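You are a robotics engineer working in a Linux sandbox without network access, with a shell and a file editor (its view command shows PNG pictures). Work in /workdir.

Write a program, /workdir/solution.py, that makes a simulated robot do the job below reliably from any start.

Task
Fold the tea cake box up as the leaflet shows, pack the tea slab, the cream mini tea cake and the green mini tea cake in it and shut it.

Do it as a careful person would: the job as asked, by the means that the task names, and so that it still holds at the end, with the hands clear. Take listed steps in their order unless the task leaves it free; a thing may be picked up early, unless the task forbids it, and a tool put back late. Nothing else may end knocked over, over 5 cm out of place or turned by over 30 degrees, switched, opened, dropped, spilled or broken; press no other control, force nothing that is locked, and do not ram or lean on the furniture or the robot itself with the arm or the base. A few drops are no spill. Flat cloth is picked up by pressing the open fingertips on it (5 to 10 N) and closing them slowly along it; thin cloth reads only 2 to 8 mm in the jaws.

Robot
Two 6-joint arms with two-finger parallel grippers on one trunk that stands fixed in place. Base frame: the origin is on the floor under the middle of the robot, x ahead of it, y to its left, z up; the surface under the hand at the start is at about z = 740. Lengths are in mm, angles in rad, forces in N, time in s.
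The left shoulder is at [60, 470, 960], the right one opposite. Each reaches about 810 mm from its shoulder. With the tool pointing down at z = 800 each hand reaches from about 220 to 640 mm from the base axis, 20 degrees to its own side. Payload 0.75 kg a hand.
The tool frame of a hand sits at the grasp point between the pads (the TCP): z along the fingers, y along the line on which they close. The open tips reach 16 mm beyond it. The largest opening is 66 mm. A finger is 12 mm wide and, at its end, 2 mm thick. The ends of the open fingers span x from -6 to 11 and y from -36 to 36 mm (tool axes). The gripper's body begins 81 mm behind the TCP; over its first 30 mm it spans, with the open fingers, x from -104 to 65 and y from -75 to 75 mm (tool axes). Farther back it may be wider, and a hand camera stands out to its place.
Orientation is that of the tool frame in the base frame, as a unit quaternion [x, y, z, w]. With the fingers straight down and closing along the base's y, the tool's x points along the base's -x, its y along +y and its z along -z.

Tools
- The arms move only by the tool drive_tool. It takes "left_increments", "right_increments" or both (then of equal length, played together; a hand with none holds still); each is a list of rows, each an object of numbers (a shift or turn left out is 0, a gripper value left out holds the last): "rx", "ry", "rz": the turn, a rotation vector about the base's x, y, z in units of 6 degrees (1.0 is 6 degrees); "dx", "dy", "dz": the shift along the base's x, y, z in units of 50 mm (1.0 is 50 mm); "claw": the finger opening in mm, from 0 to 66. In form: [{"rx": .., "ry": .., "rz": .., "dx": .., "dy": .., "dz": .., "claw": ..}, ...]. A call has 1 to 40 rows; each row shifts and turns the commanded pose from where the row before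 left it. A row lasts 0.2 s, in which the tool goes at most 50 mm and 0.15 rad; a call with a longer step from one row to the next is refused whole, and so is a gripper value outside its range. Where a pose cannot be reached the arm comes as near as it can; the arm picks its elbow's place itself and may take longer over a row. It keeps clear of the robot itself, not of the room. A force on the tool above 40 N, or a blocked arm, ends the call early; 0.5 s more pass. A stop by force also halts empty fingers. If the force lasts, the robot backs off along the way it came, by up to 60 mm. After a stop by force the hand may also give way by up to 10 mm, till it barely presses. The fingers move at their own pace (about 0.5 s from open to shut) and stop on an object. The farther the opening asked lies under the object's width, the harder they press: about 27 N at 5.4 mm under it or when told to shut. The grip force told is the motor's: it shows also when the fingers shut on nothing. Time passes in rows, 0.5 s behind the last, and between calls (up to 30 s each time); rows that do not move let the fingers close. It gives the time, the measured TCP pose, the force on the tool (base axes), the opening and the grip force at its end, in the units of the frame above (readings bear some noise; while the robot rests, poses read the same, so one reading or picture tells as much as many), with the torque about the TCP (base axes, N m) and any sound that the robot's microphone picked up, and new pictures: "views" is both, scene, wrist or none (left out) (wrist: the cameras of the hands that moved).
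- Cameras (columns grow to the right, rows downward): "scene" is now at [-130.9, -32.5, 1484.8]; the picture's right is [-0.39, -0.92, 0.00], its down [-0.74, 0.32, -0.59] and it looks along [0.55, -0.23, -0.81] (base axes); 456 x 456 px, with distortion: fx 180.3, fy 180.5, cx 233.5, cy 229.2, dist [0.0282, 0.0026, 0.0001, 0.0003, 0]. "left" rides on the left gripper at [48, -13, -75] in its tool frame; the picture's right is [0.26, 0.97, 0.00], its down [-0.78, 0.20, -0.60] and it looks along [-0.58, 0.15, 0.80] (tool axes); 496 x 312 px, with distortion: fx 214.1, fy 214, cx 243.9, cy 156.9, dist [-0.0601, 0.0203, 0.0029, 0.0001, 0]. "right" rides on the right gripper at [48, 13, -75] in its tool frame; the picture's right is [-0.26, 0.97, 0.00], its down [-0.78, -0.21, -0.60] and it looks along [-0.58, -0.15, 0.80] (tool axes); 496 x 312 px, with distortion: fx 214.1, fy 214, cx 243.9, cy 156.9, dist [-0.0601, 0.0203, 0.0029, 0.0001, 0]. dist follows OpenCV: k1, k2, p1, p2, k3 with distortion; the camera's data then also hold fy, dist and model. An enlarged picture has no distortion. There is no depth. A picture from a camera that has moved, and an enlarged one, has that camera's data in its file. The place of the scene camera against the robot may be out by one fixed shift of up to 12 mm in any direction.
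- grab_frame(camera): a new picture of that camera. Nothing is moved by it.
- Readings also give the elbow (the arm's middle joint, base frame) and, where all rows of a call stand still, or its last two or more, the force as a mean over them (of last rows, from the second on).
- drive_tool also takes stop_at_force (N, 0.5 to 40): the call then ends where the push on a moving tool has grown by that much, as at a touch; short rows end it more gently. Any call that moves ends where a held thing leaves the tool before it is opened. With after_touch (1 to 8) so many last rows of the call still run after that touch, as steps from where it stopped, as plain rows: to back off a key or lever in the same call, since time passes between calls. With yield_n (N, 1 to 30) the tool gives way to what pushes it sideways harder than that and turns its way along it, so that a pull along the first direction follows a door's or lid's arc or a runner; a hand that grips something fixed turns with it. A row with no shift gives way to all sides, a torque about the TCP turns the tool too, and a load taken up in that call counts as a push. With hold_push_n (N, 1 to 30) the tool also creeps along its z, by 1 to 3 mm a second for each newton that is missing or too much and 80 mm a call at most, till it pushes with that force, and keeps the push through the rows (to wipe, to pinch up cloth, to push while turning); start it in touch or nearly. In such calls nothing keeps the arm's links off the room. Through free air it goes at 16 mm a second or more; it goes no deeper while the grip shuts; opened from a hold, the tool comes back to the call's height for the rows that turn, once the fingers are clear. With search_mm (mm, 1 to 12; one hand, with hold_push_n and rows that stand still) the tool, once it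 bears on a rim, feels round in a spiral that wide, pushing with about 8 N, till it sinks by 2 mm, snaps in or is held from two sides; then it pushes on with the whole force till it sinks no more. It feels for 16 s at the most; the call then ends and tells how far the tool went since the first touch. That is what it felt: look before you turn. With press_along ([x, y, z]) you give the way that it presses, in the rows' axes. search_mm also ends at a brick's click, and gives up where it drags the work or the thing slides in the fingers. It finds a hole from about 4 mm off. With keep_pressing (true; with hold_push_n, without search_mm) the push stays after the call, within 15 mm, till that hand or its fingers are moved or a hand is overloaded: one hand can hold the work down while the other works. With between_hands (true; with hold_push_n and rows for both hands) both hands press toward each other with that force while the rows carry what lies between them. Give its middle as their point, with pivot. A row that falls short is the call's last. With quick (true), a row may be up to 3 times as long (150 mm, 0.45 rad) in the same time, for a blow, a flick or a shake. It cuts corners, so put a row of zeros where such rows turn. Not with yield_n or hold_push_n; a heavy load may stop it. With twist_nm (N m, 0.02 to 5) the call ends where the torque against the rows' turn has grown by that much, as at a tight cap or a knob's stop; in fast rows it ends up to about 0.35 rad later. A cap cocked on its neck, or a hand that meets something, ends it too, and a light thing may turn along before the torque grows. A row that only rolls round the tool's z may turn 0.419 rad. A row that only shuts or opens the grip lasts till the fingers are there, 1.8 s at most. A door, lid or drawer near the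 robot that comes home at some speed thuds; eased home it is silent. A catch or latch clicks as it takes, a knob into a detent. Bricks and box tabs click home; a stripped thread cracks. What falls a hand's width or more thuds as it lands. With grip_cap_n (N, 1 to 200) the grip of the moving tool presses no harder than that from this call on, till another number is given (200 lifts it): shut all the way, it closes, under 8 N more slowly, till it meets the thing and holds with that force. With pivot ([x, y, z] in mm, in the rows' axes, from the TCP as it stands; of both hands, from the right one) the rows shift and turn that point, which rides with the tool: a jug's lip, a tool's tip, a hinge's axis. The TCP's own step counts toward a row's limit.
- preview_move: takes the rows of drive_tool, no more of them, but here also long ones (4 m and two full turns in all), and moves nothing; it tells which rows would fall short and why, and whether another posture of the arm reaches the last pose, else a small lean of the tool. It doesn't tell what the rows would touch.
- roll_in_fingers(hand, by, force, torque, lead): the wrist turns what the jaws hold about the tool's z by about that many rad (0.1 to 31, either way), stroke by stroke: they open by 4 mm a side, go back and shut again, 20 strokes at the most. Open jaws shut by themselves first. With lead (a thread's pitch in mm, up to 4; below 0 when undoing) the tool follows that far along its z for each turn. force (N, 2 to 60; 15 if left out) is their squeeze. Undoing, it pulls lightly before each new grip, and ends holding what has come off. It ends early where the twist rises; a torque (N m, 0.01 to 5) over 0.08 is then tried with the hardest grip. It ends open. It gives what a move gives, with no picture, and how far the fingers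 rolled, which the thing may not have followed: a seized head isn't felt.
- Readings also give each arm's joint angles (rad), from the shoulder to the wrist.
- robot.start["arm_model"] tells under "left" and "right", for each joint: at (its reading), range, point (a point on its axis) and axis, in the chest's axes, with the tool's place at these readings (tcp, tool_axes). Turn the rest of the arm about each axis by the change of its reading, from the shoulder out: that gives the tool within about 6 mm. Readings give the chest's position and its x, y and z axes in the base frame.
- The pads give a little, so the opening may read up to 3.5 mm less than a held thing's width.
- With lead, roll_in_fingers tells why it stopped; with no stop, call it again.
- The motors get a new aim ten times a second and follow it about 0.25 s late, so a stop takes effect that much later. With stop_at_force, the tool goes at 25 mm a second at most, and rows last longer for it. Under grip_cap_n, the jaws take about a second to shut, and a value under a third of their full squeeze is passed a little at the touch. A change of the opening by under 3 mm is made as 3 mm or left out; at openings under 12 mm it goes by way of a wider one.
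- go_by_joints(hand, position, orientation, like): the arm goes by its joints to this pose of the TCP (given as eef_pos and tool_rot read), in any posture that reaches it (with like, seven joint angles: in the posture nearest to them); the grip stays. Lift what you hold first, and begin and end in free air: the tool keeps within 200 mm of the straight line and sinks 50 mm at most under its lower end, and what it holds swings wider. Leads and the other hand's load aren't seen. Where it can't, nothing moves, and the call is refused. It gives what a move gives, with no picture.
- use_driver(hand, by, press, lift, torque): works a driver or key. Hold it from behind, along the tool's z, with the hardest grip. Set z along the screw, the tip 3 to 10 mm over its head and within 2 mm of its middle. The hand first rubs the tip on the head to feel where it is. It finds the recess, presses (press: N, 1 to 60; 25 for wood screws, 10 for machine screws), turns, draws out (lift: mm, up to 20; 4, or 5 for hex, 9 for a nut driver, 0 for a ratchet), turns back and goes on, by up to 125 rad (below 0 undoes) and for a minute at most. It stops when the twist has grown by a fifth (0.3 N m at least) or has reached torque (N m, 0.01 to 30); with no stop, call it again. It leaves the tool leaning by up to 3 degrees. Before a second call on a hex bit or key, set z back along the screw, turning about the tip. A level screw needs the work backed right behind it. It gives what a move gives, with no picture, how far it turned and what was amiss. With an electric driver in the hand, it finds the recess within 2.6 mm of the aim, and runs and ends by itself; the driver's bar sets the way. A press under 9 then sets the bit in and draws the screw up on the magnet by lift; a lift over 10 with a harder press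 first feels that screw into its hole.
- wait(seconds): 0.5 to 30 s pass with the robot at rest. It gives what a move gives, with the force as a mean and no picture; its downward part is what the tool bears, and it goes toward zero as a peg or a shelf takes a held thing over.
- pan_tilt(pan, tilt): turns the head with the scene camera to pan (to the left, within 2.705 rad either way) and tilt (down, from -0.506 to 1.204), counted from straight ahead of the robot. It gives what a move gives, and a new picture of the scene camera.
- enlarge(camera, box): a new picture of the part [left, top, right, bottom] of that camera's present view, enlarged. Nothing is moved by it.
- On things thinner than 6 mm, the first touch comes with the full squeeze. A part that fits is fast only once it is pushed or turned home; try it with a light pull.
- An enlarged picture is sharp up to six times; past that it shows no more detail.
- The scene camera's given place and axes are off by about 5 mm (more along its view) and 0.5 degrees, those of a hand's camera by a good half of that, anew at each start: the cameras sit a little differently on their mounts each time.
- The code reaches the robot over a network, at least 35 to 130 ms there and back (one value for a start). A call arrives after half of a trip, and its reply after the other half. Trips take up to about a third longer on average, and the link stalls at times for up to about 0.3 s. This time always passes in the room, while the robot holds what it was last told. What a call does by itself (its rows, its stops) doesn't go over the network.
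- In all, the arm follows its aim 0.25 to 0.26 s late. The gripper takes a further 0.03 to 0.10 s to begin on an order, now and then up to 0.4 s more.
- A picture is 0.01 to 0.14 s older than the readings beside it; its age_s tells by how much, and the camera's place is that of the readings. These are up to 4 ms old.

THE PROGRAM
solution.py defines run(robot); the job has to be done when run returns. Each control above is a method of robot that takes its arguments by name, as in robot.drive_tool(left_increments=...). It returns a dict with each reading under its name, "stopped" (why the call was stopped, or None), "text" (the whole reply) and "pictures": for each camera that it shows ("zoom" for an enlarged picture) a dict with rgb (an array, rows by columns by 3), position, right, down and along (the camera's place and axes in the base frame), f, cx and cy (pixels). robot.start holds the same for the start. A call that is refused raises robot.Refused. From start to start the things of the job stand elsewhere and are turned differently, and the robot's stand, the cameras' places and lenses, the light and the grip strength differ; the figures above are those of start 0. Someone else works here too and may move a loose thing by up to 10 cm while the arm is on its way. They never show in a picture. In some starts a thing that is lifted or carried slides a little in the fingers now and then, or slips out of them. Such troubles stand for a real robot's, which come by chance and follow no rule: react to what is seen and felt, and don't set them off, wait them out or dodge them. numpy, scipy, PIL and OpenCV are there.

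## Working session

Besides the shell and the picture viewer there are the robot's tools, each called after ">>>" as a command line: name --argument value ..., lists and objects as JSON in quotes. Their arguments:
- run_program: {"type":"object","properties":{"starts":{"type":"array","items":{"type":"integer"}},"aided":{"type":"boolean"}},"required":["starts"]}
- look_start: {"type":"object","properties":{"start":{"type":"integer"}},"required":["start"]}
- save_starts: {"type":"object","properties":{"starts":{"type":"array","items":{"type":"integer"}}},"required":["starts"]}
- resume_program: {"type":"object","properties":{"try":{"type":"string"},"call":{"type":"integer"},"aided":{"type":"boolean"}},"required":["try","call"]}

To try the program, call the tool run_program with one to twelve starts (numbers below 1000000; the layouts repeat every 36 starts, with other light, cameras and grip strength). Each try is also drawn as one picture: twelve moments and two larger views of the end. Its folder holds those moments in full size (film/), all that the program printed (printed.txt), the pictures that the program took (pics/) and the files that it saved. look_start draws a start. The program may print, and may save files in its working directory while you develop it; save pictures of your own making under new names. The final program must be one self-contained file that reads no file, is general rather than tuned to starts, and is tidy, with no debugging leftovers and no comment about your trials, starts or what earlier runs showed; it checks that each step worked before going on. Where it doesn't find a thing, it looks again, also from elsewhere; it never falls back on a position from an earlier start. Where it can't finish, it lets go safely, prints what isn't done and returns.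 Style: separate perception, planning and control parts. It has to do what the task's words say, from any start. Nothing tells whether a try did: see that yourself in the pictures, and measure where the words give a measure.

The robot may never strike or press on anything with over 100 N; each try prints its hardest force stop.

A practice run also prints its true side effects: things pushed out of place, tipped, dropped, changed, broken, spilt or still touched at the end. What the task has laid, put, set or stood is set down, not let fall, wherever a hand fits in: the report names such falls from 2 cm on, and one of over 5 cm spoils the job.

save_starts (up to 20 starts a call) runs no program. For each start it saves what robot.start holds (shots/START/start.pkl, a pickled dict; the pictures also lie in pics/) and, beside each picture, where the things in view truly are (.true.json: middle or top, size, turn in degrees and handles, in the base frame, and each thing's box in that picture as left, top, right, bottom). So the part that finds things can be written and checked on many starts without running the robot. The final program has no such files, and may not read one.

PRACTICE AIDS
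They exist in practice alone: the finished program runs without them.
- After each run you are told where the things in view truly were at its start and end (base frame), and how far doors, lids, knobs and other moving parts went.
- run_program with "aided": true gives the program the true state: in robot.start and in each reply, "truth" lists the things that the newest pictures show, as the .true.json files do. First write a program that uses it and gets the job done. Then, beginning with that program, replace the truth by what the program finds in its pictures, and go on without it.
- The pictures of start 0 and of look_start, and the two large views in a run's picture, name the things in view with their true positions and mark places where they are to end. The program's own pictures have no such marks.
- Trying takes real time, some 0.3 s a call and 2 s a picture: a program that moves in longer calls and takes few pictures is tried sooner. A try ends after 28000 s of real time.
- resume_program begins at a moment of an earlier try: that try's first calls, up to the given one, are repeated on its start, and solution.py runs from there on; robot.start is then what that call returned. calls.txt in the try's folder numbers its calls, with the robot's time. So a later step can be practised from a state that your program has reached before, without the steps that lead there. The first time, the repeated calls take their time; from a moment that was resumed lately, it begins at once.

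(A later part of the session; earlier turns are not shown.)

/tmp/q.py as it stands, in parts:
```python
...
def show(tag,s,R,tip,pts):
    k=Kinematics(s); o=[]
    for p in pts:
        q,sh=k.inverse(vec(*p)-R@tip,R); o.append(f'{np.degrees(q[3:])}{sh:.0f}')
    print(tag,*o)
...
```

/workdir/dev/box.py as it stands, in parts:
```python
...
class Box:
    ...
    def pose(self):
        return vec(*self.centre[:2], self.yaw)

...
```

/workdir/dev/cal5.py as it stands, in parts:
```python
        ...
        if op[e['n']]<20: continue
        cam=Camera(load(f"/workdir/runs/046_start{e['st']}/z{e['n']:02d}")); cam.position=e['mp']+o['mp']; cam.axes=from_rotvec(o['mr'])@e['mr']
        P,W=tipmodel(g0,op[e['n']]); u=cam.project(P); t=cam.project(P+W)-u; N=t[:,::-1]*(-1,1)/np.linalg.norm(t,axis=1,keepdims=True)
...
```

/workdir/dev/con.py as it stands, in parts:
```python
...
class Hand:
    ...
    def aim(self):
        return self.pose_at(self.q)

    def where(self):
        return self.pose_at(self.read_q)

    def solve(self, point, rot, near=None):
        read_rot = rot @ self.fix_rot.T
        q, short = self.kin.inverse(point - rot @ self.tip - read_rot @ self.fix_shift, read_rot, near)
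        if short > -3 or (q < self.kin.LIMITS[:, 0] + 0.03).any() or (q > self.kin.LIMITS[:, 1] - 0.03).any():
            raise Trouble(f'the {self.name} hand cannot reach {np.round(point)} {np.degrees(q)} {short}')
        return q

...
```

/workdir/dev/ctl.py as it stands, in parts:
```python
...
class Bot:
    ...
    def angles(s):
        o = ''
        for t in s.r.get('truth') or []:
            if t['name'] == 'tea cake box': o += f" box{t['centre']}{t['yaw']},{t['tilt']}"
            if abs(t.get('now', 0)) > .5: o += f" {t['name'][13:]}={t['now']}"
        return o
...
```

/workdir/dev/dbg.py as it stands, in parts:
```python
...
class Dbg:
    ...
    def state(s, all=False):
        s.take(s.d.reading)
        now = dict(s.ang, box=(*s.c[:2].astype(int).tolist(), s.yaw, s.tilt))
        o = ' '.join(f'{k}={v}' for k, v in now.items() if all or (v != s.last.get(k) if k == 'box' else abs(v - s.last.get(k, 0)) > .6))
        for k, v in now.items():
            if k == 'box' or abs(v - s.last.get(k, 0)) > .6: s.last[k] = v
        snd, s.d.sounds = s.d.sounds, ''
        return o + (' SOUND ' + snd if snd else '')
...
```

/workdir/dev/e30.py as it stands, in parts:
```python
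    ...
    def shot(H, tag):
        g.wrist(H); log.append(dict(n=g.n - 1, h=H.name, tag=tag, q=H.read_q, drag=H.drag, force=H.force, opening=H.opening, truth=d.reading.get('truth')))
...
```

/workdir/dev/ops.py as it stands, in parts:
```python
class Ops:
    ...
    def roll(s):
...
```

View /tmp/a.png

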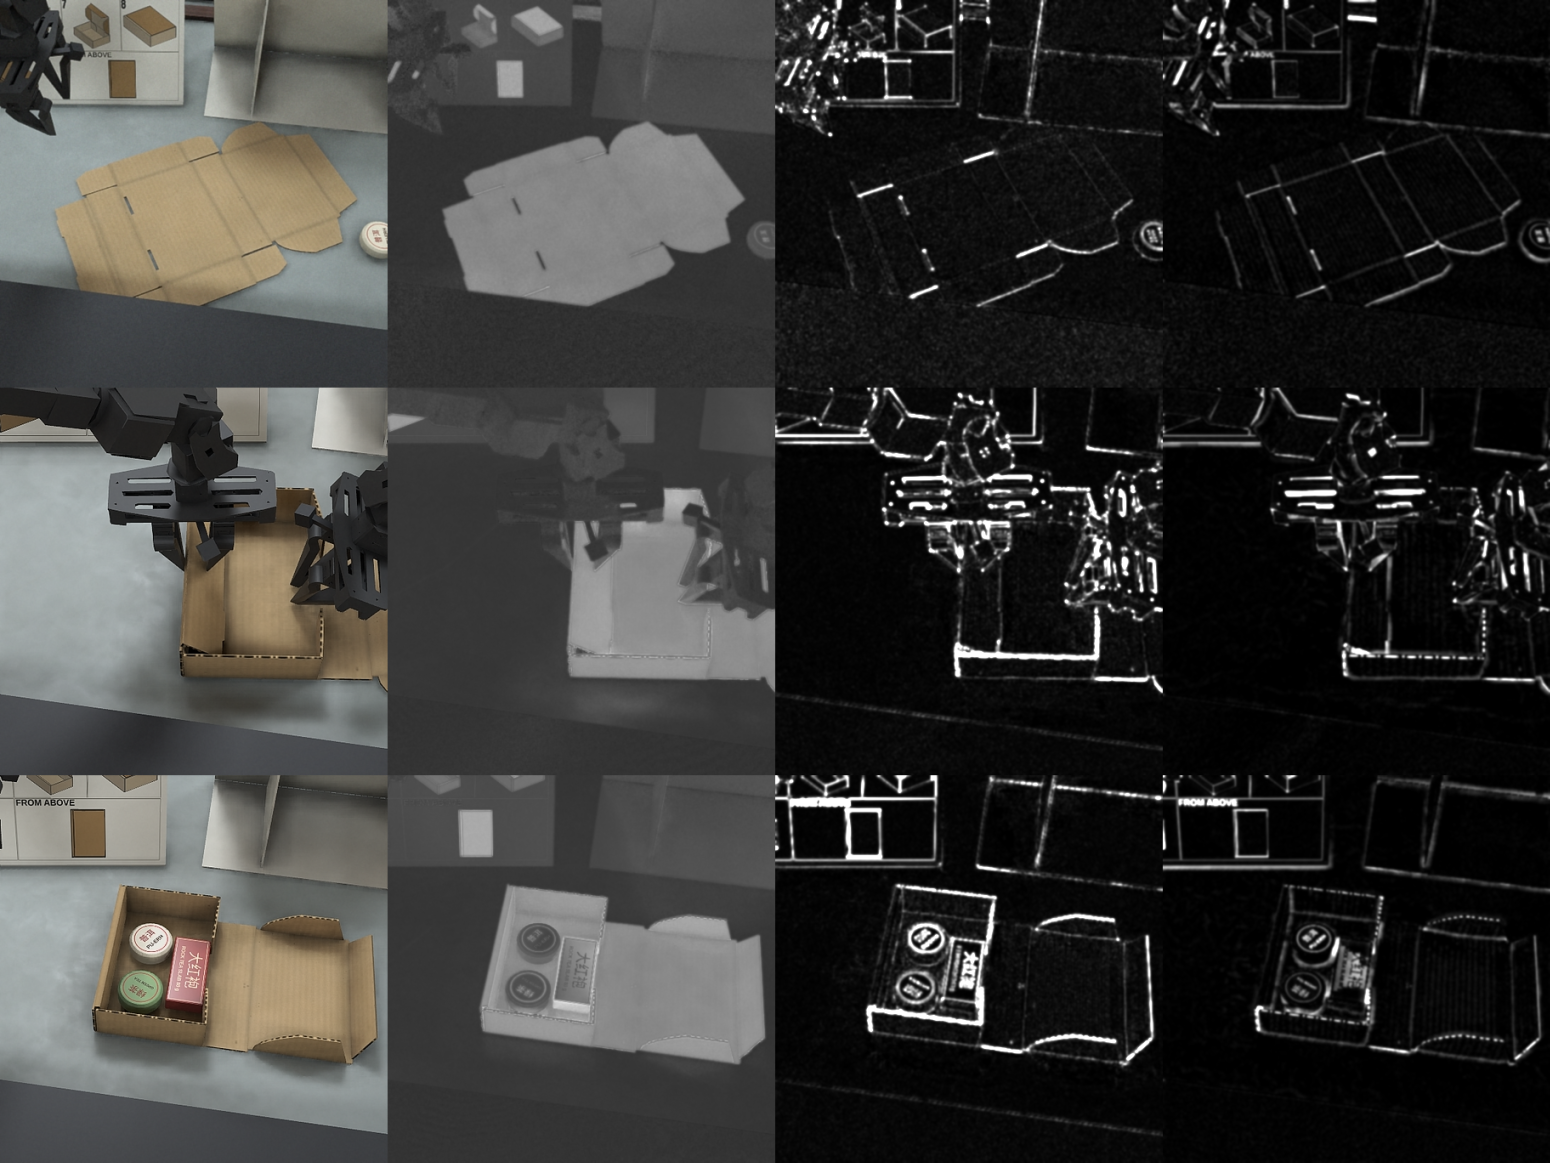

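```bash
cd /workdir && mkdir -p dev/old src && cp dev/*.py dev/old/ && cat > src/a_geometry.py <<'EOF'
"""Fold the tea cake box, pack the tea slab and the two mini tea cakes in it, and shut it.

Lengths are in mm and forces in N. Joint angles are in rad; bearings, leans and folds are in degrees.
The file has five parts: geometry, perception, planning, control, and the job itself.
"""
import copy
import itertools
import re

import cv2
import numpy as np
from scipy.ndimage import map_coordinates
from scipy.spatial.transform import Rotation

# ---------------------------------------------------------------------------------------------------------------------
# Geometry: the arms, the box and the tea
# ---------------------------------------------------------------------------------------------------------------------

X, Y, Z = np.eye(3)
NONE = np.zeros(3)
TABLE = 740.0
CARD = 2.8
SIDES = {'left': 1, 'right': -1}
ENDS = {'far': 1, 'near': -1}


class Trouble(Exception):
    """A step did not go as planned."""


def vec(*values):
    return np.array(values, float)


def unit(v):
    return np.asarray(v, float) / (np.linalg.norm(v, axis=-1, keepdims=True) + 1e-9)


def sind(degrees):
    return np.sin(np.radians(degrees))


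def cosd(degrees):
    return np.cos(np.radians(degrees))


def wrapped(degrees, period=360):
    return (degrees + period / 2) % period - period / 2


def turn(axis, angle):
    """Rotation matrix for `angle` (rad) about a unit axis."""
    return from_rotvec(np.multiply(axis, angle))


def turnd(axis, degrees):
    return turn(axis, np.radians(degrees))


def rotvec(matrix):
    return Rotation.from_matrix(matrix).as_rotvec()


def from_rotvec(vector):
    return cv2.Rodrigues(np.array(vector, float))[0]


def attitude(facing, heading=0.0, lean=0.0):
    """Tool axes with the hand's camera block toward the bearing `facing` and the fingers
    leaning by `lean` from straight down toward the bearing `heading`."""
    return turnd(vec(sind(heading), -cosd(heading), 0), lean) @ turnd(Z, facing) @ np.diag([-1.0, 1.0, -1.0])


class Arm:
    """Kinematics of one six-joint arm.

    `errors` are six joint offsets, then a shift and a turn of the whole arm about its shoulder:
    what lies between the pose that the motors tell and the pose that the hand truly has.
    """

    LIMITS = np.array([[-3.054, 3.054], [-1.815, 1.221], [0.035, 3.106],
                       [-3.054, 3.054], [-1.832, 2.199], [-3.054, 3.054]])
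    UPPER, CROOK, FORE, HAND = 300.0, 59.55, 300.0, 199.7
    EXACT = np.zeros(12)

    def __init__(self, side):
        self.side = side
        self.shoulder = vec(60, 470 * side, 960)
        elbow = self.shoulder + vec(self.CROOK, 0, self.UPPER)
        wrist = elbow + self.FORE * Z
        self.points = np.array([self.shoulder, self.shoulder, elbow, wrist, wrist, wrist])
        self.axes = np.array([-side * Z, Y, Y, -side * Z, Y, -side * Z])
        self.tcp = wrist + self.HAND * Z

    def chain(self, q):
        """TCP position, tool axes, and each joint's point and axis."""
        rot, shift, points, axes = np.eye(3), NONE, [], []
        for point, axis, angle in zip(self.points, self.axes, q):
            points.append(rot @ point + shift)
            axes.append(rot @ axis)
            step = turn(axis, angle)
            rot, shift = rot @ step, shift + rot @ (point - step @ point)
        return rot @ self.tcp + shift, rot, np.array(points), np.array(axes)

    def forward(self, q, errors=EXACT):
        position, rot = self.chain(q + errors[:6])[:2]
        tilt = from_rotvec(errors[9:12])
        return self.shoulder + errors[6:9] + tilt @ (position - self.shoulder), tilt @ rot

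    def inverse(self, position, rot, near=None, errors=EXACT):
        """Joint angles for a pose, and the room (rad) that is left to the nearest joint limit."""
        tilt = from_rotvec(errors[9:12])
        rot = tilt.T @ rot
        wrist = tilt.T @ (position - self.shoulder - errors[6:9]) - rot[:, 2] * self.HAND
        upper, crook = np.hypot(self.CROOK, self.UPPER), np.arctan2(self.CROOK, self.UPPER)
        bend = np.arccos(np.clip((wrist @ wrist - upper ** 2 - self.FORE ** 2) / (2 * upper * self.FORE), -1, 1))
        waist = -self.side * np.arctan2(wrist[1], wrist[0])
        lift = (np.arctan2(np.hypot(*wrist[:2]), wrist[2]) - crook
                - np.arctan2(self.FORE * np.sin(bend), upper + self.FORE * np.cos(bend)))
        m = (turn(self.axes[0], waist) @ turn(Y, lift + bend + crook)).T @ rot
        q = vec(waist, lift, bend + crook, -self.side * np.arctan2(m[1, 2], m[0, 2]),
                np.arccos(np.clip(m[2, 2], -1, 1)), -self.side * np.arctan2(m[2, 1], -m[2, 0]))
        flipped = wrapped(q * vec(1, 1, 1, 1, -1, 1) + np.pi * vec(0, 0, 0, 1, 0, 1), 2 * np.pi)
        if near is not None and abs(flipped - near).sum() < abs(q - near).sum():
            q = flipped
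        q = q - errors[:6]
        return q, min((q - self.LIMITS[:, 0]).min(), (self.LIMITS[:, 1] - q).min(), (bend - 0.15) / 2)

    def torques(self, q, force, point):
        """Joint torques (N m) that make the tool push with `force` at `point`."""
        points, axes = self.chain(q)[2:]
        return np.cross(axes, point - points) @ force / 1000

    def sag(self, q):
        """How far the arm's weight bends the joints past their aim."""
        upper = (self.CROOK * np.cos(q[1]) + self.UPPER * np.sin(q[1])) / self.FORE
        fore = np.sin(q[1] + q[2])
        return vec(0, 21.4 * upper + 7.9 * fore, 11.8 * fore, 0, 0, 0) / 1000


def hand_points(side, opening):
    """Points that fill a hand, in its tool frame: rail, camera block, wrist, small camera and fingers."""
    blocks = [(-20, 30, -75, 75, -104, -75), (-116, -38, -22, 22, -138, -93), (-40, 36, -36, 36, -225, -104),
              (36, 64, -13 * side - 12, -13 * side + 12, -94, -70)]
    for x0, x1, inner, outer, z0, z1 in ((-5, 10, 0, 6, 6, 16), (-11, 14, 1, 13, -11, 6), (-19, 18, 3, 21, -32, -11),
                                         (-27, 24, 5, 27, -75, -32)):
        blocks += [(x0, x1, sign * (opening / 2 + inner), sign * (opening / 2 + outer), z0, z1) for sign in (1, -1)]
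    spans = [[np.linspace(a, b, 2 + int(abs(b - a) / 25)) for a, b in np.reshape(block, (3, 2))] for block in blocks]
    return np.vstack([list(itertools.product(*axes)) for axes in spans])


def both_halves(half):
    return half + [(-x, y) for x, y in half[::-1]]


def blank_panels():
    """The flat blank: each panel's parent, a point on its crease, the way it extends, and its outline.
    The origin is the middle of the floor; the front wall lies toward +y and the lid toward -y."""
    panels = {
        'floor': (None, (0, 0), (0, 1), both_halves([(96.5, -66.5), (96.5, 66.5)])),
        'front wall': ('floor', (0, 66.5), (0, 1), both_halves([(97.7, 66.5), (97.7, 117.5)])),
        'wall top': ('front wall', (0, 117.5), (0, 1), both_halves([(94.3, 117.5), (94.3, 123.5)])),
        'inner wall': ('wall top', (0, 123.5), (0, 1),
                       both_halves([(94.3, 123.5), (91.3, 172), (71, 172), (69.5, 175), (37.5, 175), (36, 172)])),
        'back wall': ('floor', (0, -66.5), (0, -1), both_halves([(97.2, -117), (97.2, -66.5)])),
        'lid': ('back wall', (0, -117), (0, -1), both_halves([(92.7, -240), (92.7, -117)])),
        'flap': ('lid', (0, -240), (0, -1), both_halves([(75.5, -281), (87.5, -240)]))}
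    for end, sign in ENDS.items():
        for name, parent, (x, y), (u, v), outline in (
                ('side', 'floor', (96.5, 0), (1, 0), [(96.5, -64), (147, -64), (147, 64), (96.5, 64)]),
                ('front ear', end + ' side', (0, 63), (0, 1),
                 [(100.5, 63), (145.3, 63), (145.3, 104.5), (135.5, 124), (100.5, 124)]),
                ('back ear', end + ' side', (0, -63), (0, -1),
                 [(100.5, -120.5), (135.5, -120.5), (145.3, -101), (145.3, -63), (100.5, -63)]),
                ('wing', 'lid', (92.7, 0), (1, 0),
                 [(92.7, -233), (134.5, -216.5), (134.5, -169), (126, -153.5), (117, -140.5), (109.5, -131.5),
                  (100.3, -125.5), (92.7, -123.5)])):
            outline = [(sign * a, b) for a, b in outline][::sign]
            panels[f'{end} {name}'] = parent, (sign * x, y), (sign * u, v), outline
    return panels


PANELS = blank_panels()
NAMES = list(PANELS)
SLOTS = [[(x, 58.2), (x, 63), (x + 37, 63), (x + 37, 58.2)] for x in (-72, 35)]
SHEET_MIDDLE = vec(160, 300)


def blank_sheet():
    """The flat blank drawn at two pixels a mm, each panel in the shade of its number."""
    sheet = np.full((1000, 640), -1, np.int16)
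    for number, outline in [*enumerate(panel[3] for panel in PANELS.values()), *((-1, slot) for slot in SLOTS)]:
        cv2.fillPoly(sheet, [np.int32((outline + SHEET_MIDDLE) * 2)], number)
    return sheet


class Box:
    """The tea cake box: where it stands on the table (x, y, yaw) and how far each crease is folded."""

    SHEET = blank_sheet()

    def __init__(self, pose, folds):
        self.pose, self.folds = vec(*pose), dict(zip(NAMES, folds))
        self.centre, self.rot = vec(*pose[:2], TABLE), turnd(Z, pose[2])
        frames = {None: (self.rot, self.centre)}
        for name, (parent, crease, way, _) in PANELS.items():
            rot, shift = frames[parent]
            fold, pivot = turnd(vec(way[1], -way[0], 0), self.folds[name]), vec(*crease, CARD / 2)
            frames[name] = rot @ fold, shift + rot @ (pivot - fold @ pivot)
        self.rots, self.shifts = (np.array([frames[name][k] for name in NAMES]) for k in (0, 1))

    def at(self, *point):
        return self.centre + self.rot @ vec(*point)

    def along(self, *way):
        return self.rot @ vec(*way)

    def local(self, point):
        return (point - self.centre) @ self.rot

    def turned(self, panels, ways):
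        return np.einsum('nij,nj->ni', self.rots[panels], ways)

    def placed(self, panels, points):
        """Where points of the flat blank, each on the panel of the given number, are now."""
        return self.turned(panels, points) + self.shifts[panels]

    def depth(self, origin, rays):
        """How far along each ray the card lies, or infinity."""
        depth = np.full(rays.shape[:-1], np.inf)
        for number, (rot, shift) in enumerate(zip(self.rots, self.shifts)):
            start, ways = (origin - shift) @ rot, rays @ rot + 1e-9
            for face in (0, CARD / 2, CARD):
                far = (face - start[2]) / ways[..., 2]
                cell = np.clip((start[:2] + far[..., None] * ways[..., :2] + SHEET_MIDDLE) * 2 + 0.5, 0, (639, 999))
                hit = (self.SHEET[cell[..., 1].astype(int), cell[..., 0].astype(int)] == number) & (far > 0)
                depth = np.where(hit, np.minimum(depth, far), depth)
        return depth


def dotted(outline, spacing):
    """Points at even steps along a closed outline, and the outline's direction at each."""
    points, ways = [], []
    for a, b in zip(np.array(outline, float), np.roll(outline, -1, 0)):
        count = int(np.linalg.norm(b - a) / spacing + 0.3)
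        points += [a + (b - a) * (k + 0.5) / count for k in range(count)]
        ways += [unit(b - a)] * count
    return np.array(points), np.array(ways)


def blank_edges():
    """Points on all edges of the blank: panel number, place, direction, and whether the edge is a cut one."""
    outlines = [*enumerate(panel[3] for panel in PANELS.values()), *((0, slot) for slot in SLOTS)]
    dots = [(number, *dotted(outline, 4)) for number, outline in outlines]
    panels = np.concatenate([[number] * len(points) for number, points, _ in dots])
    points, ways = (np.vstack([dot[k] for dot in dots]) for k in (1, 2))
    beyond = np.int32((points + 1.2 * ways[:, ::-1] * (1, -1) + SHEET_MIDDLE) * 2 + 0.5)
    cut = Box.SHEET[beyond[:, 1], beyond[:, 0]] < 0
    return panels, np.c_[points, [CARD / 2] * len(points)], np.c_[ways, [0] * len(ways)], cut


EDGE_PANELS, EDGE_POINTS, EDGE_WAYS, EDGE_CUT = blank_edges()


class Tea:
    """A piece of tea: its shape, and its pose on the table (x, y, yaw) once it has been found."""

    HEIGHT = 20.5

    def __init__(self, name):
        self.name, self.round = name, 'cake' in name
        self.width = 56 if self.round else 46
        self.outline = np.array([(28 * cosd(a), 28 * sind(a)) for a in range(0, 360, 15)] if self.round
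                                else [(50, -23), (50, 23), (-50, 23), (-50, -23)], float)
        self.pose = None

    def corners(self, pose, base=TABLE):
        """The corners of its lower and its upper face."""
        flat = self.outline @ turnd(Z, pose[2])[:2, :2].T + pose[:2]
        return np.vstack([np.c_[flat, [base + z] * len(flat)] for z in (0, self.HEIGHT)])


EOF
cat > src/b_perception.py <<'EOF'
# ---------------------------------------------------------------------------------------------------------------------
# Perception
# ---------------------------------------------------------------------------------------------------------------------

class Camera:
    """Where a picture was taken from, and through what lens."""

    def __init__(self, picture):
        self.size = vec(*picture['rgb'].shape[1::-1])
        self.position = vec(*picture['position'])
        self.axes = Rotation.from_matrix(np.transpose([picture[key] for key in ('right', 'down', 'along')])).as_matrix()
        self.focal = vec(picture['f'], picture.get('fy') or picture['f'])
        self.middle = vec(picture['cx'], picture['cy'])
        self.dist = np.zeros(5) if picture.get('dist') is None else vec(*picture['dist'])

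    def carried(self, old, new):
        """The camera after the frame that it rides on has gone from the pose `old` to `new`."""
        other, rot = copy.copy(self), new[1] @ old[1].T
        other.position, other.axes = new[0] + rot @ (self.position - old[0]), rot @ self.axes
        return other

    def nudged(self, errors, pivot):
        return self.carried((pivot, np.eye(3)), (pivot + errors[:3], from_rotvec(errors[3:])))

    def project(self, points):
        local = (points - self.position) @ self.axes
        x, y = np.moveaxis(local[..., :2] / np.maximum(local[..., 2:], 5), -1, 0)
        k1, k2, p1, p2, k3 = self.dist
        r2 = np.minimum(x * x + y * y, 3)
        scale = 1 + r2 * (k1 + r2 * (k2 + r2 * k3))
        bent = np.stack([x * scale + 2 * p1 * x * y + p2 * (r2 + 2 * x * x),
                         y * scale + 2 * p2 * x * y + p1 * (r2 + 2 * y * y)], -1)
        return np.clip(bent * self.focal + self.middle, -1e4, 1e4)

    def rays(self, pixels):
        bent = (pixels - self.middle) / self.focal
        flat = cv2.undistortPoints(bent.reshape(-1, 1, 2), np.eye(3), self.dist).reshape(bent.shape)
        return unit(np.concatenate([flat, np.ones_like(flat[..., :1])], -1)) @ self.axes.T


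def sample(image, pixels, outside=0.0):
    return map_coordinates(image, [pixels[..., 1], pixels[..., 0]], order=1, cval=outside)


def square(size):
    return np.ones((size, size), np.uint8)


class Picture:
    """A picture taken apart into hues that shadows leave alone, the dashed cut edges of the card,
    and the places that the black robot hides."""

    def __init__(self, picture):
        self.camera = Camera(picture)
        red, green, blue = cv2.split(cv2.GaussianBlur(np.float32(picture['rgb']), (0, 0), 0.6))
        self.light = red + green + blue
        self.warm = (red - blue) / (red + blue + 40)
        self.green = (2 * green - red - blue) / (2 * green + red + blue + 80)
        shade = np.log(self.light + 90)
        self.dashes = cv2.GaussianBlur(abs(shade - cv2.medianBlur(shade, 5)), (0, 0), 1.2)
        black = (self.light < 0.42 * np.percentile(self.light, 90)) & (self.warm < 0.16)
        self.hidden = np.float32(cv2.dilate(cv2.morphologyEx(np.uint8(black), cv2.MORPH_OPEN, square(7)), square(7)))

    def shows(self, pixels):
        return sample(self.hidden, pixels, 1.0) < 0.5

    def drop(self, field, pixels, normals):
        return sample(field, pixels - normals) - sample(field, pixels + normals)


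class BoxOutline:
    """The edges of the box that a camera can make out: its silhouette, and cut edges that face the camera."""

    def __init__(self, camera, box, panel=None):
        chosen = np.ones_like(EDGE_CUT) if panel is None else EDGE_PANELS == NAMES.index(panel)
        panels, points, ways = EDGE_PANELS[chosen], EDGE_POINTS[chosen], EDGE_WAYS[chosen]
        outward = np.cross(ways, Z)
        places = box.placed(panels, points)
        pixels = camera.project(places)
        along, out, up = (camera.project(box.placed(panels, points + way)) - pixels
                          for way in (ways, outward, Z * CARD / 2))
        normals = unit(along)[:, ::-1] * (1, -1)
        normals *= np.sign((out * normals).sum(1))[:, None]
        bulge = (up * normals).sum(1)
        brink = pixels + abs(bulge)[:, None] * normals
        free, solid = (np.isinf(box.depth(camera.position, camera.rays(brink + step * normals))) for step in (2, -1.5))
        views = places - camera.position
        nearest = box.depth(camera.position, unit(views))
        facing = -(box.turned(panels, outward) * unit(views)).sum(1)
        silhouette = free & ~solid & (nearest > np.linalg.norm(views, axis=1) - 30)
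        rim = (EDGE_CUT[chosen] & ~free & (facing > 0.5) & (abs(bulge) > 0.7) & (places[:, 2] > TABLE + 8)
               & (nearest > np.linalg.norm(views, axis=1) - 4))
        keep = (silhouette | rim) & (np.linalg.norm(along, axis=1) > 0.2)
        points = points + (silhouette * np.sign(bulge))[:, None] * Z * CARD / 2
        self.panels, self.points, self.normals, self.rim = panels[keep], points[keep], normals[keep], rim[keep]

    def pixels(self, camera, box):
        return camera.project(box.placed(self.panels, self.points))

    def strength(self, picture, probes):
        """How much the picture looks like this edge at each probe; 1 is a clear edge."""
        return np.where(self.rim[:, None], sample(picture.dashes, probes) / 0.12,
                        picture.drop(picture.warm, probes, self.normals[:, None]) / 0.17)


class Fit:
    """Draws a model's outline onto the edges in a picture, starting from a Gaussian guess at the model's values.

    `scene(values)` gives a camera and a thing, and `outline(camera, thing)` the edges that should show.
    """

    def __init__(self, picture, scene, outline, mean, covariance, reaches, free=None, start=None):
        root, count = np.linalg.cholesky(covariance), len(mean)
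        nudges = np.diag(np.sqrt(np.diag(covariance)) / 100)
        away = np.zeros(count) if start is None else start
        for reach in reaches:
            values = mean + root @ away
            edges = outline(*scene(values))
            pixels = edges.pixels(*scene(values))
            slopes = np.zeros((len(pixels), count))
            for k in range(count) if free is None else free:
                slopes[:, k] = ((edges.pixels(*scene(values + nudges[k])) - pixels) * edges.normals).sum(1) / nudges[k, k]
            slopes = slopes @ root
            offsets, found = self.search(picture, edges, pixels, reach)
            change = np.zeros(count)
            for _ in range(5):
                misses = offsets - slopes @ change
                weights = found / (1 + (misses / max(reach / 4, 0.7)) ** 2) / max(reach / 2, 1.5) ** 2
                sureness = slopes.T @ (slopes * weights[:, None]) + np.eye(count)
                change = np.linalg.solve(sureness, slopes.T @ (offsets * weights) - away)
            away = away + change
        self.values, self.covariance = mean + root @ away, root @ np.linalg.inv(sureness) @ root.T
        self.hits = (found & (abs(misses) < 1.5)).sum()
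        self.share = self.hits / max(picture.shows(pixels).sum(), 1)
        self.merit = self.hits * (1 + self.share) - away @ away / 2

    @staticmethod
    def search(picture, edges, pixels, reach):
        """How far along its normal the best edge lies from each point, and whether there is one."""
        steps = np.arange(-reach, reach + 0.1, 0.5)
        probes = pixels[:, None] + steps[:, None] * edges.normals[:, None]
        strengths = edges.strength(picture, probes) * picture.shows(probes)
        best = (np.minimum(strengths, 1) * (1 - 0.4 * abs(steps) / reach) + 0.3 * strengths).argmax(1)
        near = np.clip(best[:, None] + np.arange(-2, 3), 0, len(steps) - 1)
        weights = np.maximum(np.take_along_axis(strengths, near, 1), 1e-3) ** 4
        return (steps[near] * weights).sum(1) / weights.sum(1), weights[:, 2] > 0.35 ** 4


class Belief:
    """What the pictures have shown so far: one Gaussian over the errors of the arms and cameras and the box's state."""

    ARM = [0.012] * 3 + [0.04] * 3 + [4] * 3 + [0.01] * 3 + [3] * 3 + [0.006] * 3
    SPREADS = {'left': ARM, 'right': ARM, 'scene': [9] * 3 + [0.01] * 3, 'shake': [0.4] * 3 + [0.002] * 3,
               'pose': [10, 10, 4], **{name: [0.01] for name in NAMES}}

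    def __init__(self):
        owners = np.array([name for name, spreads in self.SPREADS.items() for _ in spreads])
        self.places = {name: np.flatnonzero(owners == name) for name in self.SPREADS}
        self.values = np.zeros(len(owners))
        self.covariance = np.diag(np.concatenate(list(self.SPREADS.values())) ** 2.0)

    def __getitem__(self, name):
        return self.values[self.places[name]]

    def guess(self, name, values, spreads=None):
        """Replace what is known of one part by a fresh guess."""
        places = self.places[name]
        self.values[places] = values
        self.covariance[places] = self.covariance[:, places] = 0
        self.covariance[places, places] = np.square(self.SPREADS[name] if spreads is None else spreads)

    def loosen(self, name, spreads):
        self.covariance[self.places[name], self.places[name]] += np.square(spreads)

    def box(self, values=None):
        values = self.values if values is None else values
        return Box(values[self.places['pose']], values[-len(NAMES):])

    def camera(self, shot, values=None):
        """The true place of the camera that took a shot."""
        values = self.values if values is None else values
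        camera, errors = shot.picture.camera, values[self.places[shot.source]]
        if shot.source == 'scene':
            camera = camera.nudged(errors, camera.position)
        else:
            told, true = shot.arm.forward(shot.q), shot.arm.forward(shot.q, errors)
            camera = camera.carried(told, true)
            camera = camera.nudged(np.r_[true[1] @ errors[12:15], true[1] @ errors[15:]], camera.position)
        aimed_at = camera.position + camera.axes[:, 2] * (camera.position[2] - TABLE)
        return camera.nudged(values[self.places['shake']], aimed_at)

    def fit(self, shot, reaches, tries=1):
        """The best of some fits of the box's outline to a shot."""
        self.guess('shake', 0)
        loose = [name for name in NAMES if self.covariance[self.places[name], self.places[name]] > 0.01]
        free = np.concatenate([self.places[name] for name in (shot.source, 'shake', 'pose', *loose)])
        chance, fits = np.random.default_rng(0), []
        while len(fits) < tries and sum(fit.share > 0.85 for fit in fits) < 2:
            fits.append(Fit(shot.picture, lambda values: (self.camera(shot, values), self.box(values)), BoxOutline,
                            self.values, self.covariance, reaches, free,
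                            chance.normal(size=len(self.values)) * 0.7 * bool(fits)))
        return max(fits, key=lambda fit: fit.merit)

    def adopt(self, fit):
        self.values, self.covariance = fit.values.copy(), (fit.covariance + fit.covariance.T) / 2
        self.guess('shake', 0)

    def scan(self, shot, panel, angles):
        """Take up the angle at which a panel's own edges match a shot best."""
        camera, values, merits = self.camera(shot), self.values.copy(), []
        for angle in angles:
            values[self.places[panel]] = angle
            box = self.box(values)
            edges = BoxOutline(camera, box, panel)
            pixels = edges.pixels(camera, box)
            probes = pixels[:, None] + np.arange(-1.5, 1.6)[:, None] * edges.normals[:, None]
            merits.append((np.clip(edges.strength(shot.picture, probes).max(1), 0, 1) - 0.4) @ shot.picture.shows(pixels))
        self.guess(panel, angles[np.argmax(merits)], 4)


class Shot:
    """A picture, with the camera that took it and, for a hand's camera, the joint angles of its arm."""

    def __init__(self, picture, source, arm=None, q=None):
        self.picture, self.source, self.arm, self.q = Picture(picture), source, arm, q


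EOF
cat > dev/lib.py <<'EOF'
import sys, json, pickle, glob, time
for n in sorted(glob.glob('/workdir/src/[a-e]_*.py')): exec(compile(open(n).read(),n,'exec'))
np.set_printoptions(precision=1, suppress=True, linewidth=170)
def load(f):
    d=json.load(open(f+'.json')); d['rgb']=cv2.cvtColor(cv2.imread(f+'.png'),cv2.COLOR_BGR2RGB); return d
OFF={'':(0,0),' lid':(0,-178.5),' back wall':(0,-91.75),' front wall':(0,92),' wall top':(0,120.5),' left side':(121.75,0),' right side':(-121.75,0),' lid flap':(0,-260.5),' left lid wing':(110.6,-180.7),' right lid wing':(-110.6,-180.7),' right back ear':(-122,-91),' left back ear':(122,-91),' right front ear':(-122,92.5),' left front ear':(122,92.5)}
def true_flat(truth):
    A=[];B=[]
    for t in truth:
        k=t['name'][12:]
        if t['name'].startswith('tea cake box') and k in OFF: A.append(OFF[k]);B.append(t['centre'][:2])
    A=np.array(A);B=np.array(B);a=A-A.mean(0);b=B-B.mean(0)
    yaw=np.degrees(np.arctan2((a[:,0]*b[:,1]-a[:,1]*b[:,0]).sum(),(a*b).sum())); R=turnd(Z,yaw)[:2,:2]
    return vec(*(B.mean(0)-R@A.mean(0)),yaw)
def overlay(rgb,cam,box,k=2):
    o=BoxOutline(cam,box); im=cv2.resize(np.uint8(rgb)[...,::-1],None,fx=k,fy=k,interpolation=cv2.INTER_CUBIC)
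    for u,r in zip(o.pixels(cam,box),o.rim): cv2.circle(im,tuple(np.round((u+.5)*k-.5).astype(int).tolist()),1,(0,255,0) if r else (255,0,0),-1)
    return im
EOF
cat > /tmp/t.py <<'EOF'
exec(open('/workdir/dev/lib.py').read())
for st in '23456':
    d=f'/workdir/runs/046_start{st}/'; log=pickle.load(open(d+'cal.pkl','rb')); T=true_flat(log[0]['truth']); B=Belief(); B.guess('pose',T+(5,-5,2))
    t=time.time(); s0=Shot(load(d+'z00'),'scene'); f=B.fit(s0,(14,8,5,3,2),4); B.adopt(f); print(st,f.hits,round(f.share,2),B['pose']-T,round(time.time()-t,1))
    for h in ('left','right'):
        if h=='right': T2=true_flat(log[-3]['truth']); B.values[B.places['pose']]+=T2-T; T=T2
        out=[]
        for tags in ('acefgh','bd'):
          for e in log[1:]:
            if e['h']!=h or e['tag'] not in tags: continue
            A=Arm(SIDES[h]); t=time.time(); s=Shot(load(d+f"z{e['n']:02d}"),h,A,e['q']); tip=lambda:(lambda p,R:B.box().local(p+R@vec(2.5,0,16)))(*A.forward(e['q'],B[h]))
            t0=tip(); f=B.fit(s,(20,14,8,5,3,2),8); B.adopt(f); out.append(f"{e['tag']}:{f.hits}/{f.share:.2f}/{np.linalg.norm(tip()-t0):.1f}mm/{time.time()-t:.1f}s")
        print('  ',*out)
    print('  ',B['pose']-T,B['scene'][:3])
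EOF
python3 /tmp/t.py
```

```text
2 317 0.97 [ 4.4 -9.3 -0.3] 0.5
   a:176/0.86/10.5mm/3.4s c:114/0.90/0.6mm/0.8s e:203/0.77/3.6mm/3.7s f:119/0.82/0.7mm/5.9s g:102/0.91/0.1mm/1.3s h:222/0.89/0.2mm/1.4s a:179/0.87/0.1mm/0.9s b:92/0.83/0.2mm/3.5s d:96/0.78/0.3mm/3.4s
   a:152/0.87/11.9mm/1.5s c:95/0.90/0.5mm/0.9s e:283/0.96/1.1mm/0.9s f:151/0.95/2.3mm/1.1s g:82/0.95/0.7mm/0.9s h:244/0.98/0.1mm/0.9s a:144/0.84/0.0mm/4.6s b:85/0.98/0.0mm/1.0s d:116/0.98/0.1mm/1.1s
   [ 1.  -3.9 -0.4] [ -3.2   9.5 -11.3]
3 341 0.81 [ 4.8 -6.1  0.3] 1.4
   a:117/0.59/7.8mm/4.3s c:70/0.64/0.6mm/3.9s e:174/0.81/3.2mm/3.2s f:54/0.96/0.9mm/0.8s g:134/0.81/0.5mm/3.7s h:210/0.96/0.1mm/1.2s a:118/0.59/0.1mm/3.6s b:115/0.75/0.8mm/4.0s d:48/0.65/0.1mm/4.1s
   a:171/0.90/4.2mm/1.2s c:105/0.80/0.6mm/3.8s e:144/0.87/3.2mm/0.9s f:66/0.87/0.6mm/0.7s g:134/0.62/0.9mm/4.3s h:182/0.81/0.2mm/4.8s a:173/0.90/0.1mm/0.9s b:73/0.66/0.1mm/4.1s d:50/0.56/0.0mm/4.3s
   [2.  0.1 0. ] [-3.3  8.6 -1.4]
4 355 0.85 [-2.5 -1.9  0.3] 1.2
   a:161/0.86/5.1mm/1.3s c:82/0.87/0.8mm/1.1s e:238/1.00/0.7mm/1.2s f:137/0.89/1.4mm/1.4s g:159/0.83/0.1mm/3.9s h:205/0.98/0.1mm/1.2s a:162/0.87/0.0mm/0.8s b:134/0.94/0.1mm/0.9s d:137/0.71/0.1mm/4.3s
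   a:193/0.78/11.1mm/4.0s c:97/0.62/0.3mm/4.0s e:196/0.86/4.4mm/0.9s f:92/0.92/1.7mm/1.0s g:141/0.70/1.4mm/3.3s h:186/0.81/0.2mm/3.7s a:192/0.78/0.0mm/3.5s b:163/0.92/0.3mm/0.8s d:109/0.78/0.2mm/3.2s
   [-4.4  0.3 -0.1] [ 4.   1.8 -6.9]
5 418 0.98 [ 3.5 -1.9 -0.1] 0.4
   a:198/0.93/2.3mm/0.9s c:113/0.90/0.5mm/1.0s e:179/0.87/3.2mm/1.2s f:73/0.96/0.3mm/0.8s g:150/0.99/0.5mm/0.7s h:216/0.98/0.2mm/0.9s a:196/0.93/0.1mm/1.2s b:160/0.96/0.4mm/1.3s d:103/0.83/0.2mm/4.3s
   a:182/0.95/6.7mm/1.1s c:114/0.90/0.7mm/0.8s e:178/0.98/1.1mm/0.8s f:78/0.59/1.1mm/3.6s g:205/0.87/1.4mm/0.9s h:200/0.92/0.1mm/0.8s a:182/0.95/0.1mm/0.9s b:121/0.99/0.2mm/0.9s d:108/0.71/0.0mm/3.5s
   [ 2.7 -2.4 -0.3] [ 0.2 -1.6 -0.2]
6 338 0.88 [ 9.8  2.  -0.3] 0.7
   a:143/0.71/8.3mm/5.2s c:107/0.91/1.0mm/1.0s e:192/0.86/3.7mm/0.8s f:50/0.98/1.0mm/0.8s g:166/0.95/0.4mm/0.9s h:214/0.93/0.2mm/1.0s a:138/0.69/0.1mm/3.3s b:128/0.76/0.2mm/4.5s d:81/0.75/0.3mm/3.7s
   a:187/0.87/12.4mm/1.0s c:159/0.89/0.3mm/0.9s e:132/1.00/2.2mm/1.0s f:78/0.84/1.9mm/4.6s g:216/0.79/0.3mm/3.8s h:195/0.89/0.1mm/0.8s a:188/0.85/0.1mm/1.2s b:77/0.89/0.3mm/1.1s d:83/0.83/0.1mm/3.4s
   [-1.5 -2.2 -0.4] [-15.1  -7.9   1.2]
```

```bash
cd /workdir && cat > /tmp/t.py <<'EOF'
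exec(open('/workdir/dev/lib.py').read())
ims=[]
for st,h,tag in (('3','left','a'),('3','right','d'),('4','right','c'),('5','right','f')):
    d=f'/workdir/runs/046_start{st}/'; log=pickle.load(open(d+'cal.pkl','rb')); T=true_flat(log[0]['truth']); B=Belief(); B.guess('pose',T)
    e=[e for e in log[1:] if e['h']==h and e['tag']==tag][0]; p=load(d+f"z{e['n']:02d}"); s=Shot(p,h,Arm(SIDES[h]),e['q']); B.adopt(B.fit(s,(20,14,8,5,3,2),4))
    cam=B.camera(s); o=BoxOutline(cam,B.box()); px=o.pixels(cam,B.box()); off,found=Fit.search(s.picture,o,px,3)
    im=cv2.resize(np.uint8(p['rgb']*(1-.0*s.picture.hidden[...,None])+s.picture.hidden[...,None]*(0,0,40))[...,::-1],None,fx=1.5,fy=1.5)
    for u,a,b in zip(px,off,found): cv2.circle(im,tuple(np.round((u+.5)*1.5-.5).astype(int).tolist()),1,(0,0,255) if not b else (0,255,255) if abs(a)>1.5 else (255,0,0),-1)
    ims.append(im); print(np.percentile(s.picture.warm,[5,20,50,80,95]).round(2).tolist(),np.percentile(o.strength(s.picture,px[:,None]),[20,50,80]).round(2).tolist())
cv2.imwrite('/tmp/a.png',np.vstack([np.hstack(ims[:2]),np.hstack(ims[2:])]))
EOF
python3 /tmp/t.py
```

```text
[0.01, 0.04, 0.2, 0.22, 0.37] [0.0, 0.06, 0.45]
[0.02, 0.07, 0.21, 0.22, 0.38] [0.0, 0.0, 0.26]
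[-0.03, -0.02, 0.06, 0.17, 0.18] [0.0, 0.0, 0.12]
[-0.0, 0.02, 0.08, 0.19, 0.2] [0.0, 0.0, 0.35]
```

View /tmp/a.png

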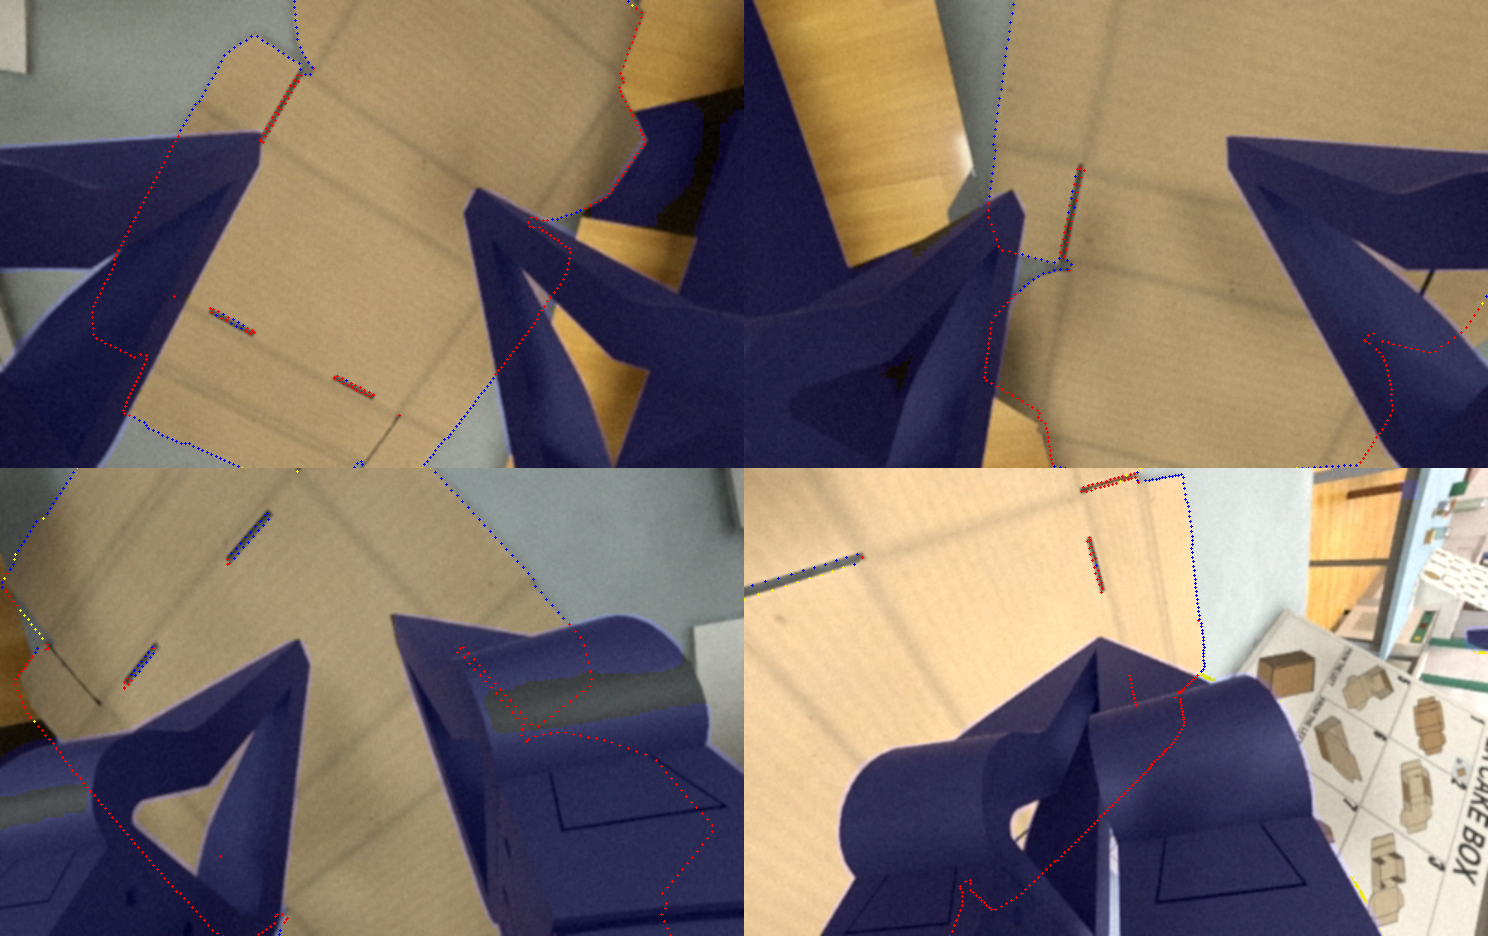

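```bash
cd /workdir && python3 - <<'EOF'
p='src/b_perception.py'; s=open(p).read()
s=s.replace("""        free, solid = (np.isinf(box.depth(camera.position, camera.rays(brink + step * normals))) for step in (2, -1.5))
""","""        inside, free, beyond = np.isinf(box.depth(camera.position, camera.rays(brink + vec(-1.5, 2, 4.5)[:, None, None] * normals)))
""").replace("silhouette = free & ~solid &","silhouette = free & beyond & ~inside &")
s=s.replace("""        return np.where(self.rim[:, None], sample(picture.dashes, probes) / 0.12,
                        picture.drop(picture.warm, probes, self.normals[:, None]) / 0.17)
""","""        drop = picture.drop(picture.warm, probes, self.normals[:, None]) / 0.14
        return np.where(self.rim[:, None], sample(picture.dashes, probes) / 0.12, np.maximum(drop, -0.6 * drop))
""")
open(p,'w').write(s)
EOF
for r in 019 024 025 036 039 045; do tail -n 4 runs/${r}_start5/printed.txt | cut -c1-250; done; cat > /tmp/t.py <<'EOF'
exec(open('/workdir/dev/lib.py').read())
W={'far side':90,'near side':90}; E={f'{e} {k} ear':90 for e in ENDS for k in ('front','back')}; F={'front wall':90,'wall top':90,'inner wall':90}; G={'far wing':90,'near wing':90,'flap':60}
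ims=[]
for f,pose,folds,scan in (('019_start5/z00',(400,100,0),{},[*W,*E]),('024_start5/z00',(388,60,11),W,[*W,*E]),('036_start5/z00',(407,132,-7),W|E|F,[*G,*W,'far back ear','near back ear']),('039_start5/z01',(400,50,0),W|E|F,[*G,*W,'far back ear','near back ear']),('045_start5/z02',(400,50,0),W|E|F|G|{'back wall':90,'lid':90,'flap':90},['lid']),('033_start5/z01',(388,60,11),W|E|F,['front wall'])):
    p=load('runs/'+f); s=Shot(p,'scene'); B=Belief(); B.guess('pose',pose,(20,20,6)); t=time.time()
    for k,v in folds.items(): B.guess(k,v,3)
    fit=B.fit(s,(20,14,8,5,3,2),6); B.adopt(fit); a=(fit.hits,round(fit.share,2),B['pose'])
    for k in scan: B.scan(s,k,np.arange(-60 if 'ear' in k else 0,130,3))
    fit=B.fit(s,(5,3,2)); B.adopt(fit); print(f,a,fit.hits,round(fit.share,2),B['pose'],{k:round(v) for k,v in B.box().folds.items() if abs(v)>.5},round(time.time()-t,1))
    ims.append(overlay(p['rgb'],B.camera(s),B.box(),1))
cv2.imwrite('/tmp/a.png',np.vstack([np.hstack(ims[:3]),np.hstack(ims[3:])]))
EOF
python3 /tmp/t.py
```

```text
push170 r [-61.8 -24.9  24.7] e [-4.8  4.1 14.5] F [-10 -12  18] Nbe=-20.3 NS=144.8 Nfe=-20.3
flat r [-58.2 -24.9  18.7] e [-1.7  4.  14.3] F [-3 -5 23] Nbe=-55.8 NS=155.4 Nfe=-55.8
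done r [-120.5  -29.7   98.1] e [-0.1 -0.7  0.7] F [ 1  1 -3] Nbe=-34.9 NS=81.9 Nfe=-34.9 FS=76.3
up l [-30.5 139.4 191.9] e [1.7 0.2 1.9] F [ 6 -2  0] 
ear160 l [-83.6  27.3  29.4] e [-3.3 -1.6  1.4] F [-3  5  2] NS=71.3 Nfe=164.6
nudged l [-94.9  24.6  34.4] e [ 2.6 -1.   2.4] F [-5  6  2] NS=89.0 Nfe=86.0
ear off l [-115.9   25.6   76.1] e [ 0.6 -0.7  0.1] F [ 0  1 -3] NS=83.2
up r [ -24.  -290.2  191.1] e [ 0.6 -0.1  1.1] F [ 6  3 -1] box=(369, 51, 7.0, 0)
   near: hands=17
open l [ 6.7 59.8 42. ] e [ 6.7 -4.6 21.7] F [ 1 -1  1] Ffe=89.3 inn=113.6 top=14.2 fw=88.4 Nfe=89.4
up l [ 2.1 64.9 81.8] e [2.1 0.5 1.6] F [-1  0 -3] Ffe=81.1 inn=85.2 top=9.9 fw=51.0 Nfe=86.1 FS=78.8 NS=83.2
up r [ -25.9 -291.2  188.6] e [-0.1  0.9 -1.4] F [ 5  4 -1] 
   near: hands=19
push120.0 r [   3.4 -228.5   31.7] e [-0.1  2.5  2.2] F [-3 -7  3] flap=112.3
done r [   5.7 -274.7   91.1] e [-2.3 -0.9 -1.1] F [ 0 -1 -4] flap=56.5
up l [-35.6 104.  192.8] e [4.3 0.  2.8] F [ 5 -4  0] 
press l [ 2.7 41.4 59.2] e [ 2.7 -3.6  5.2] F [-3  2 16] flap=-26.5 lid=92.0
away r [ -26.8 -264.7  188.7] e [ 0.5  0.5 -1.3] F [ 6  3 -1] flap=-27.1
up l [ -9.7 215.1 193.3] e [0.8 0.6 3.3] F [ 1  0 -2] flap=-1.7 lid=53.5 bw=47.5 Nbe=89.0
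flap=-1.7 top=75.5 inn=103.4 Nw=91.5 lid=53.5 Fw=92.7 NS=89.6 FS=90.0 bw=47.5 Nbe=89.0 Fbe=89.2 fw=89.6 box=(398, 26, 2.0, 0)
shut r [ -6.1 -37.2  44.7] e [-6.1 -0.1 -4.2] F [-6 -6 12] flap=87.8 top=76.3 lid=92.5 Nbe=92.3
eased r [ -3.4 -41.   54.4] e [-2.4 -0.9 -2.5] F [ 6 10 -2] flap=86.0 lid=93.8 bw=87.7 Nbe=91.0 box=(403, 54, 0.0, 0)
away r [ -25.  -292.3  189.4] e [-2.   1.7 -0.6] F [5 3 0] 
flap=86.0 top=76.1 Nw=92.5 lid=93.8 fw=89.6 inn=102.8 Fw=93.7 bw=87.7 NS=89.7 Nbe=91.0 FS=90.0 Fbe=92.3 box=(403, 54, 0.0, 0)
019_start5/z00 (np.int64(181), np.float64(0.55), array([399.5, 108.3,   1.7])) 307 0.86 [401.8 106.9   1.8] {'far side': 81, 'far front ear': -3, 'far back ear': -2, 'near side': 82, 'near front ear': -35, 'near back ear': -34} 6.5
024_start5/z00 (np.int64(272), np.float64(0.77), array([371.9,  54.6,   7.4])) 375 0.98 [372.1  54.3   7.4] {'far side': 80, 'far front ear': 81, 'far back ear': 80, 'near side': 82, 'near front ear': 87, 'near back ear': 88} 6.6
036_start5/z00 (np.int64(355), np.float64(0.72), array([410. , 131.7,  -6.8])) 506 0.96 [409.6 132.2  -6.8] {'front wall': 89, 'wall top': 88, 'inner wall': 90, 'flap': 56, 'far side': 89, 'far front ear': 90, 'far back ear': 80, 'far wing': 96, 'near side': 88, 'near front ear': 90, 'near back ear': 87, 'near wing': 93} 6.4
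039_start5/z01 (np.int64(345), np.float64(0.73), array([415.2,  46. ,  -0.3])) 437 0.84 [415.8  47.5  -0.3] {'front wall': 86, 'wall top': 88, 'inner wall': 90, 'flap': 40, 'far side': 80, 'far front ear': 90, 'far back ear': 91, 'far wing': 84, 'near side': 90, 'near front ear': 90, 'near back ear': 91, 'near wing': 93} 6.6
045_start5/z02 (np.int64(330), np.float64(0.92), array([404.2,  50.9,  -0.1])) 339 0.88 [402.8  50.6  -0.1] {'front wall': 82, 'wall top': 86, 'inner wall': 90, 'back wall': 92, 'lid': 85, 'flap': 90, 'far side': 89, 'far front ear': 90, 'far back ear': 90, 'far wing': 90, 'near side': 91, 'near front ear': 91, 'near back ear': 89, 'near wing': 90} 1.6
033_start5/z01 (np.int64(321), np.float64(0.98), array([387.6,  61.9,  11.3])) 321 0.98 [387.   62.1  11.3] {'front wall': 88, 'wall top': 86, 'inner wall': 90, 'far side': 89, 'far front ear': 90, 'far back ear': 80, 'near side': 89, 'near front ear': 90, 'near back ear': 88} 2.0
```

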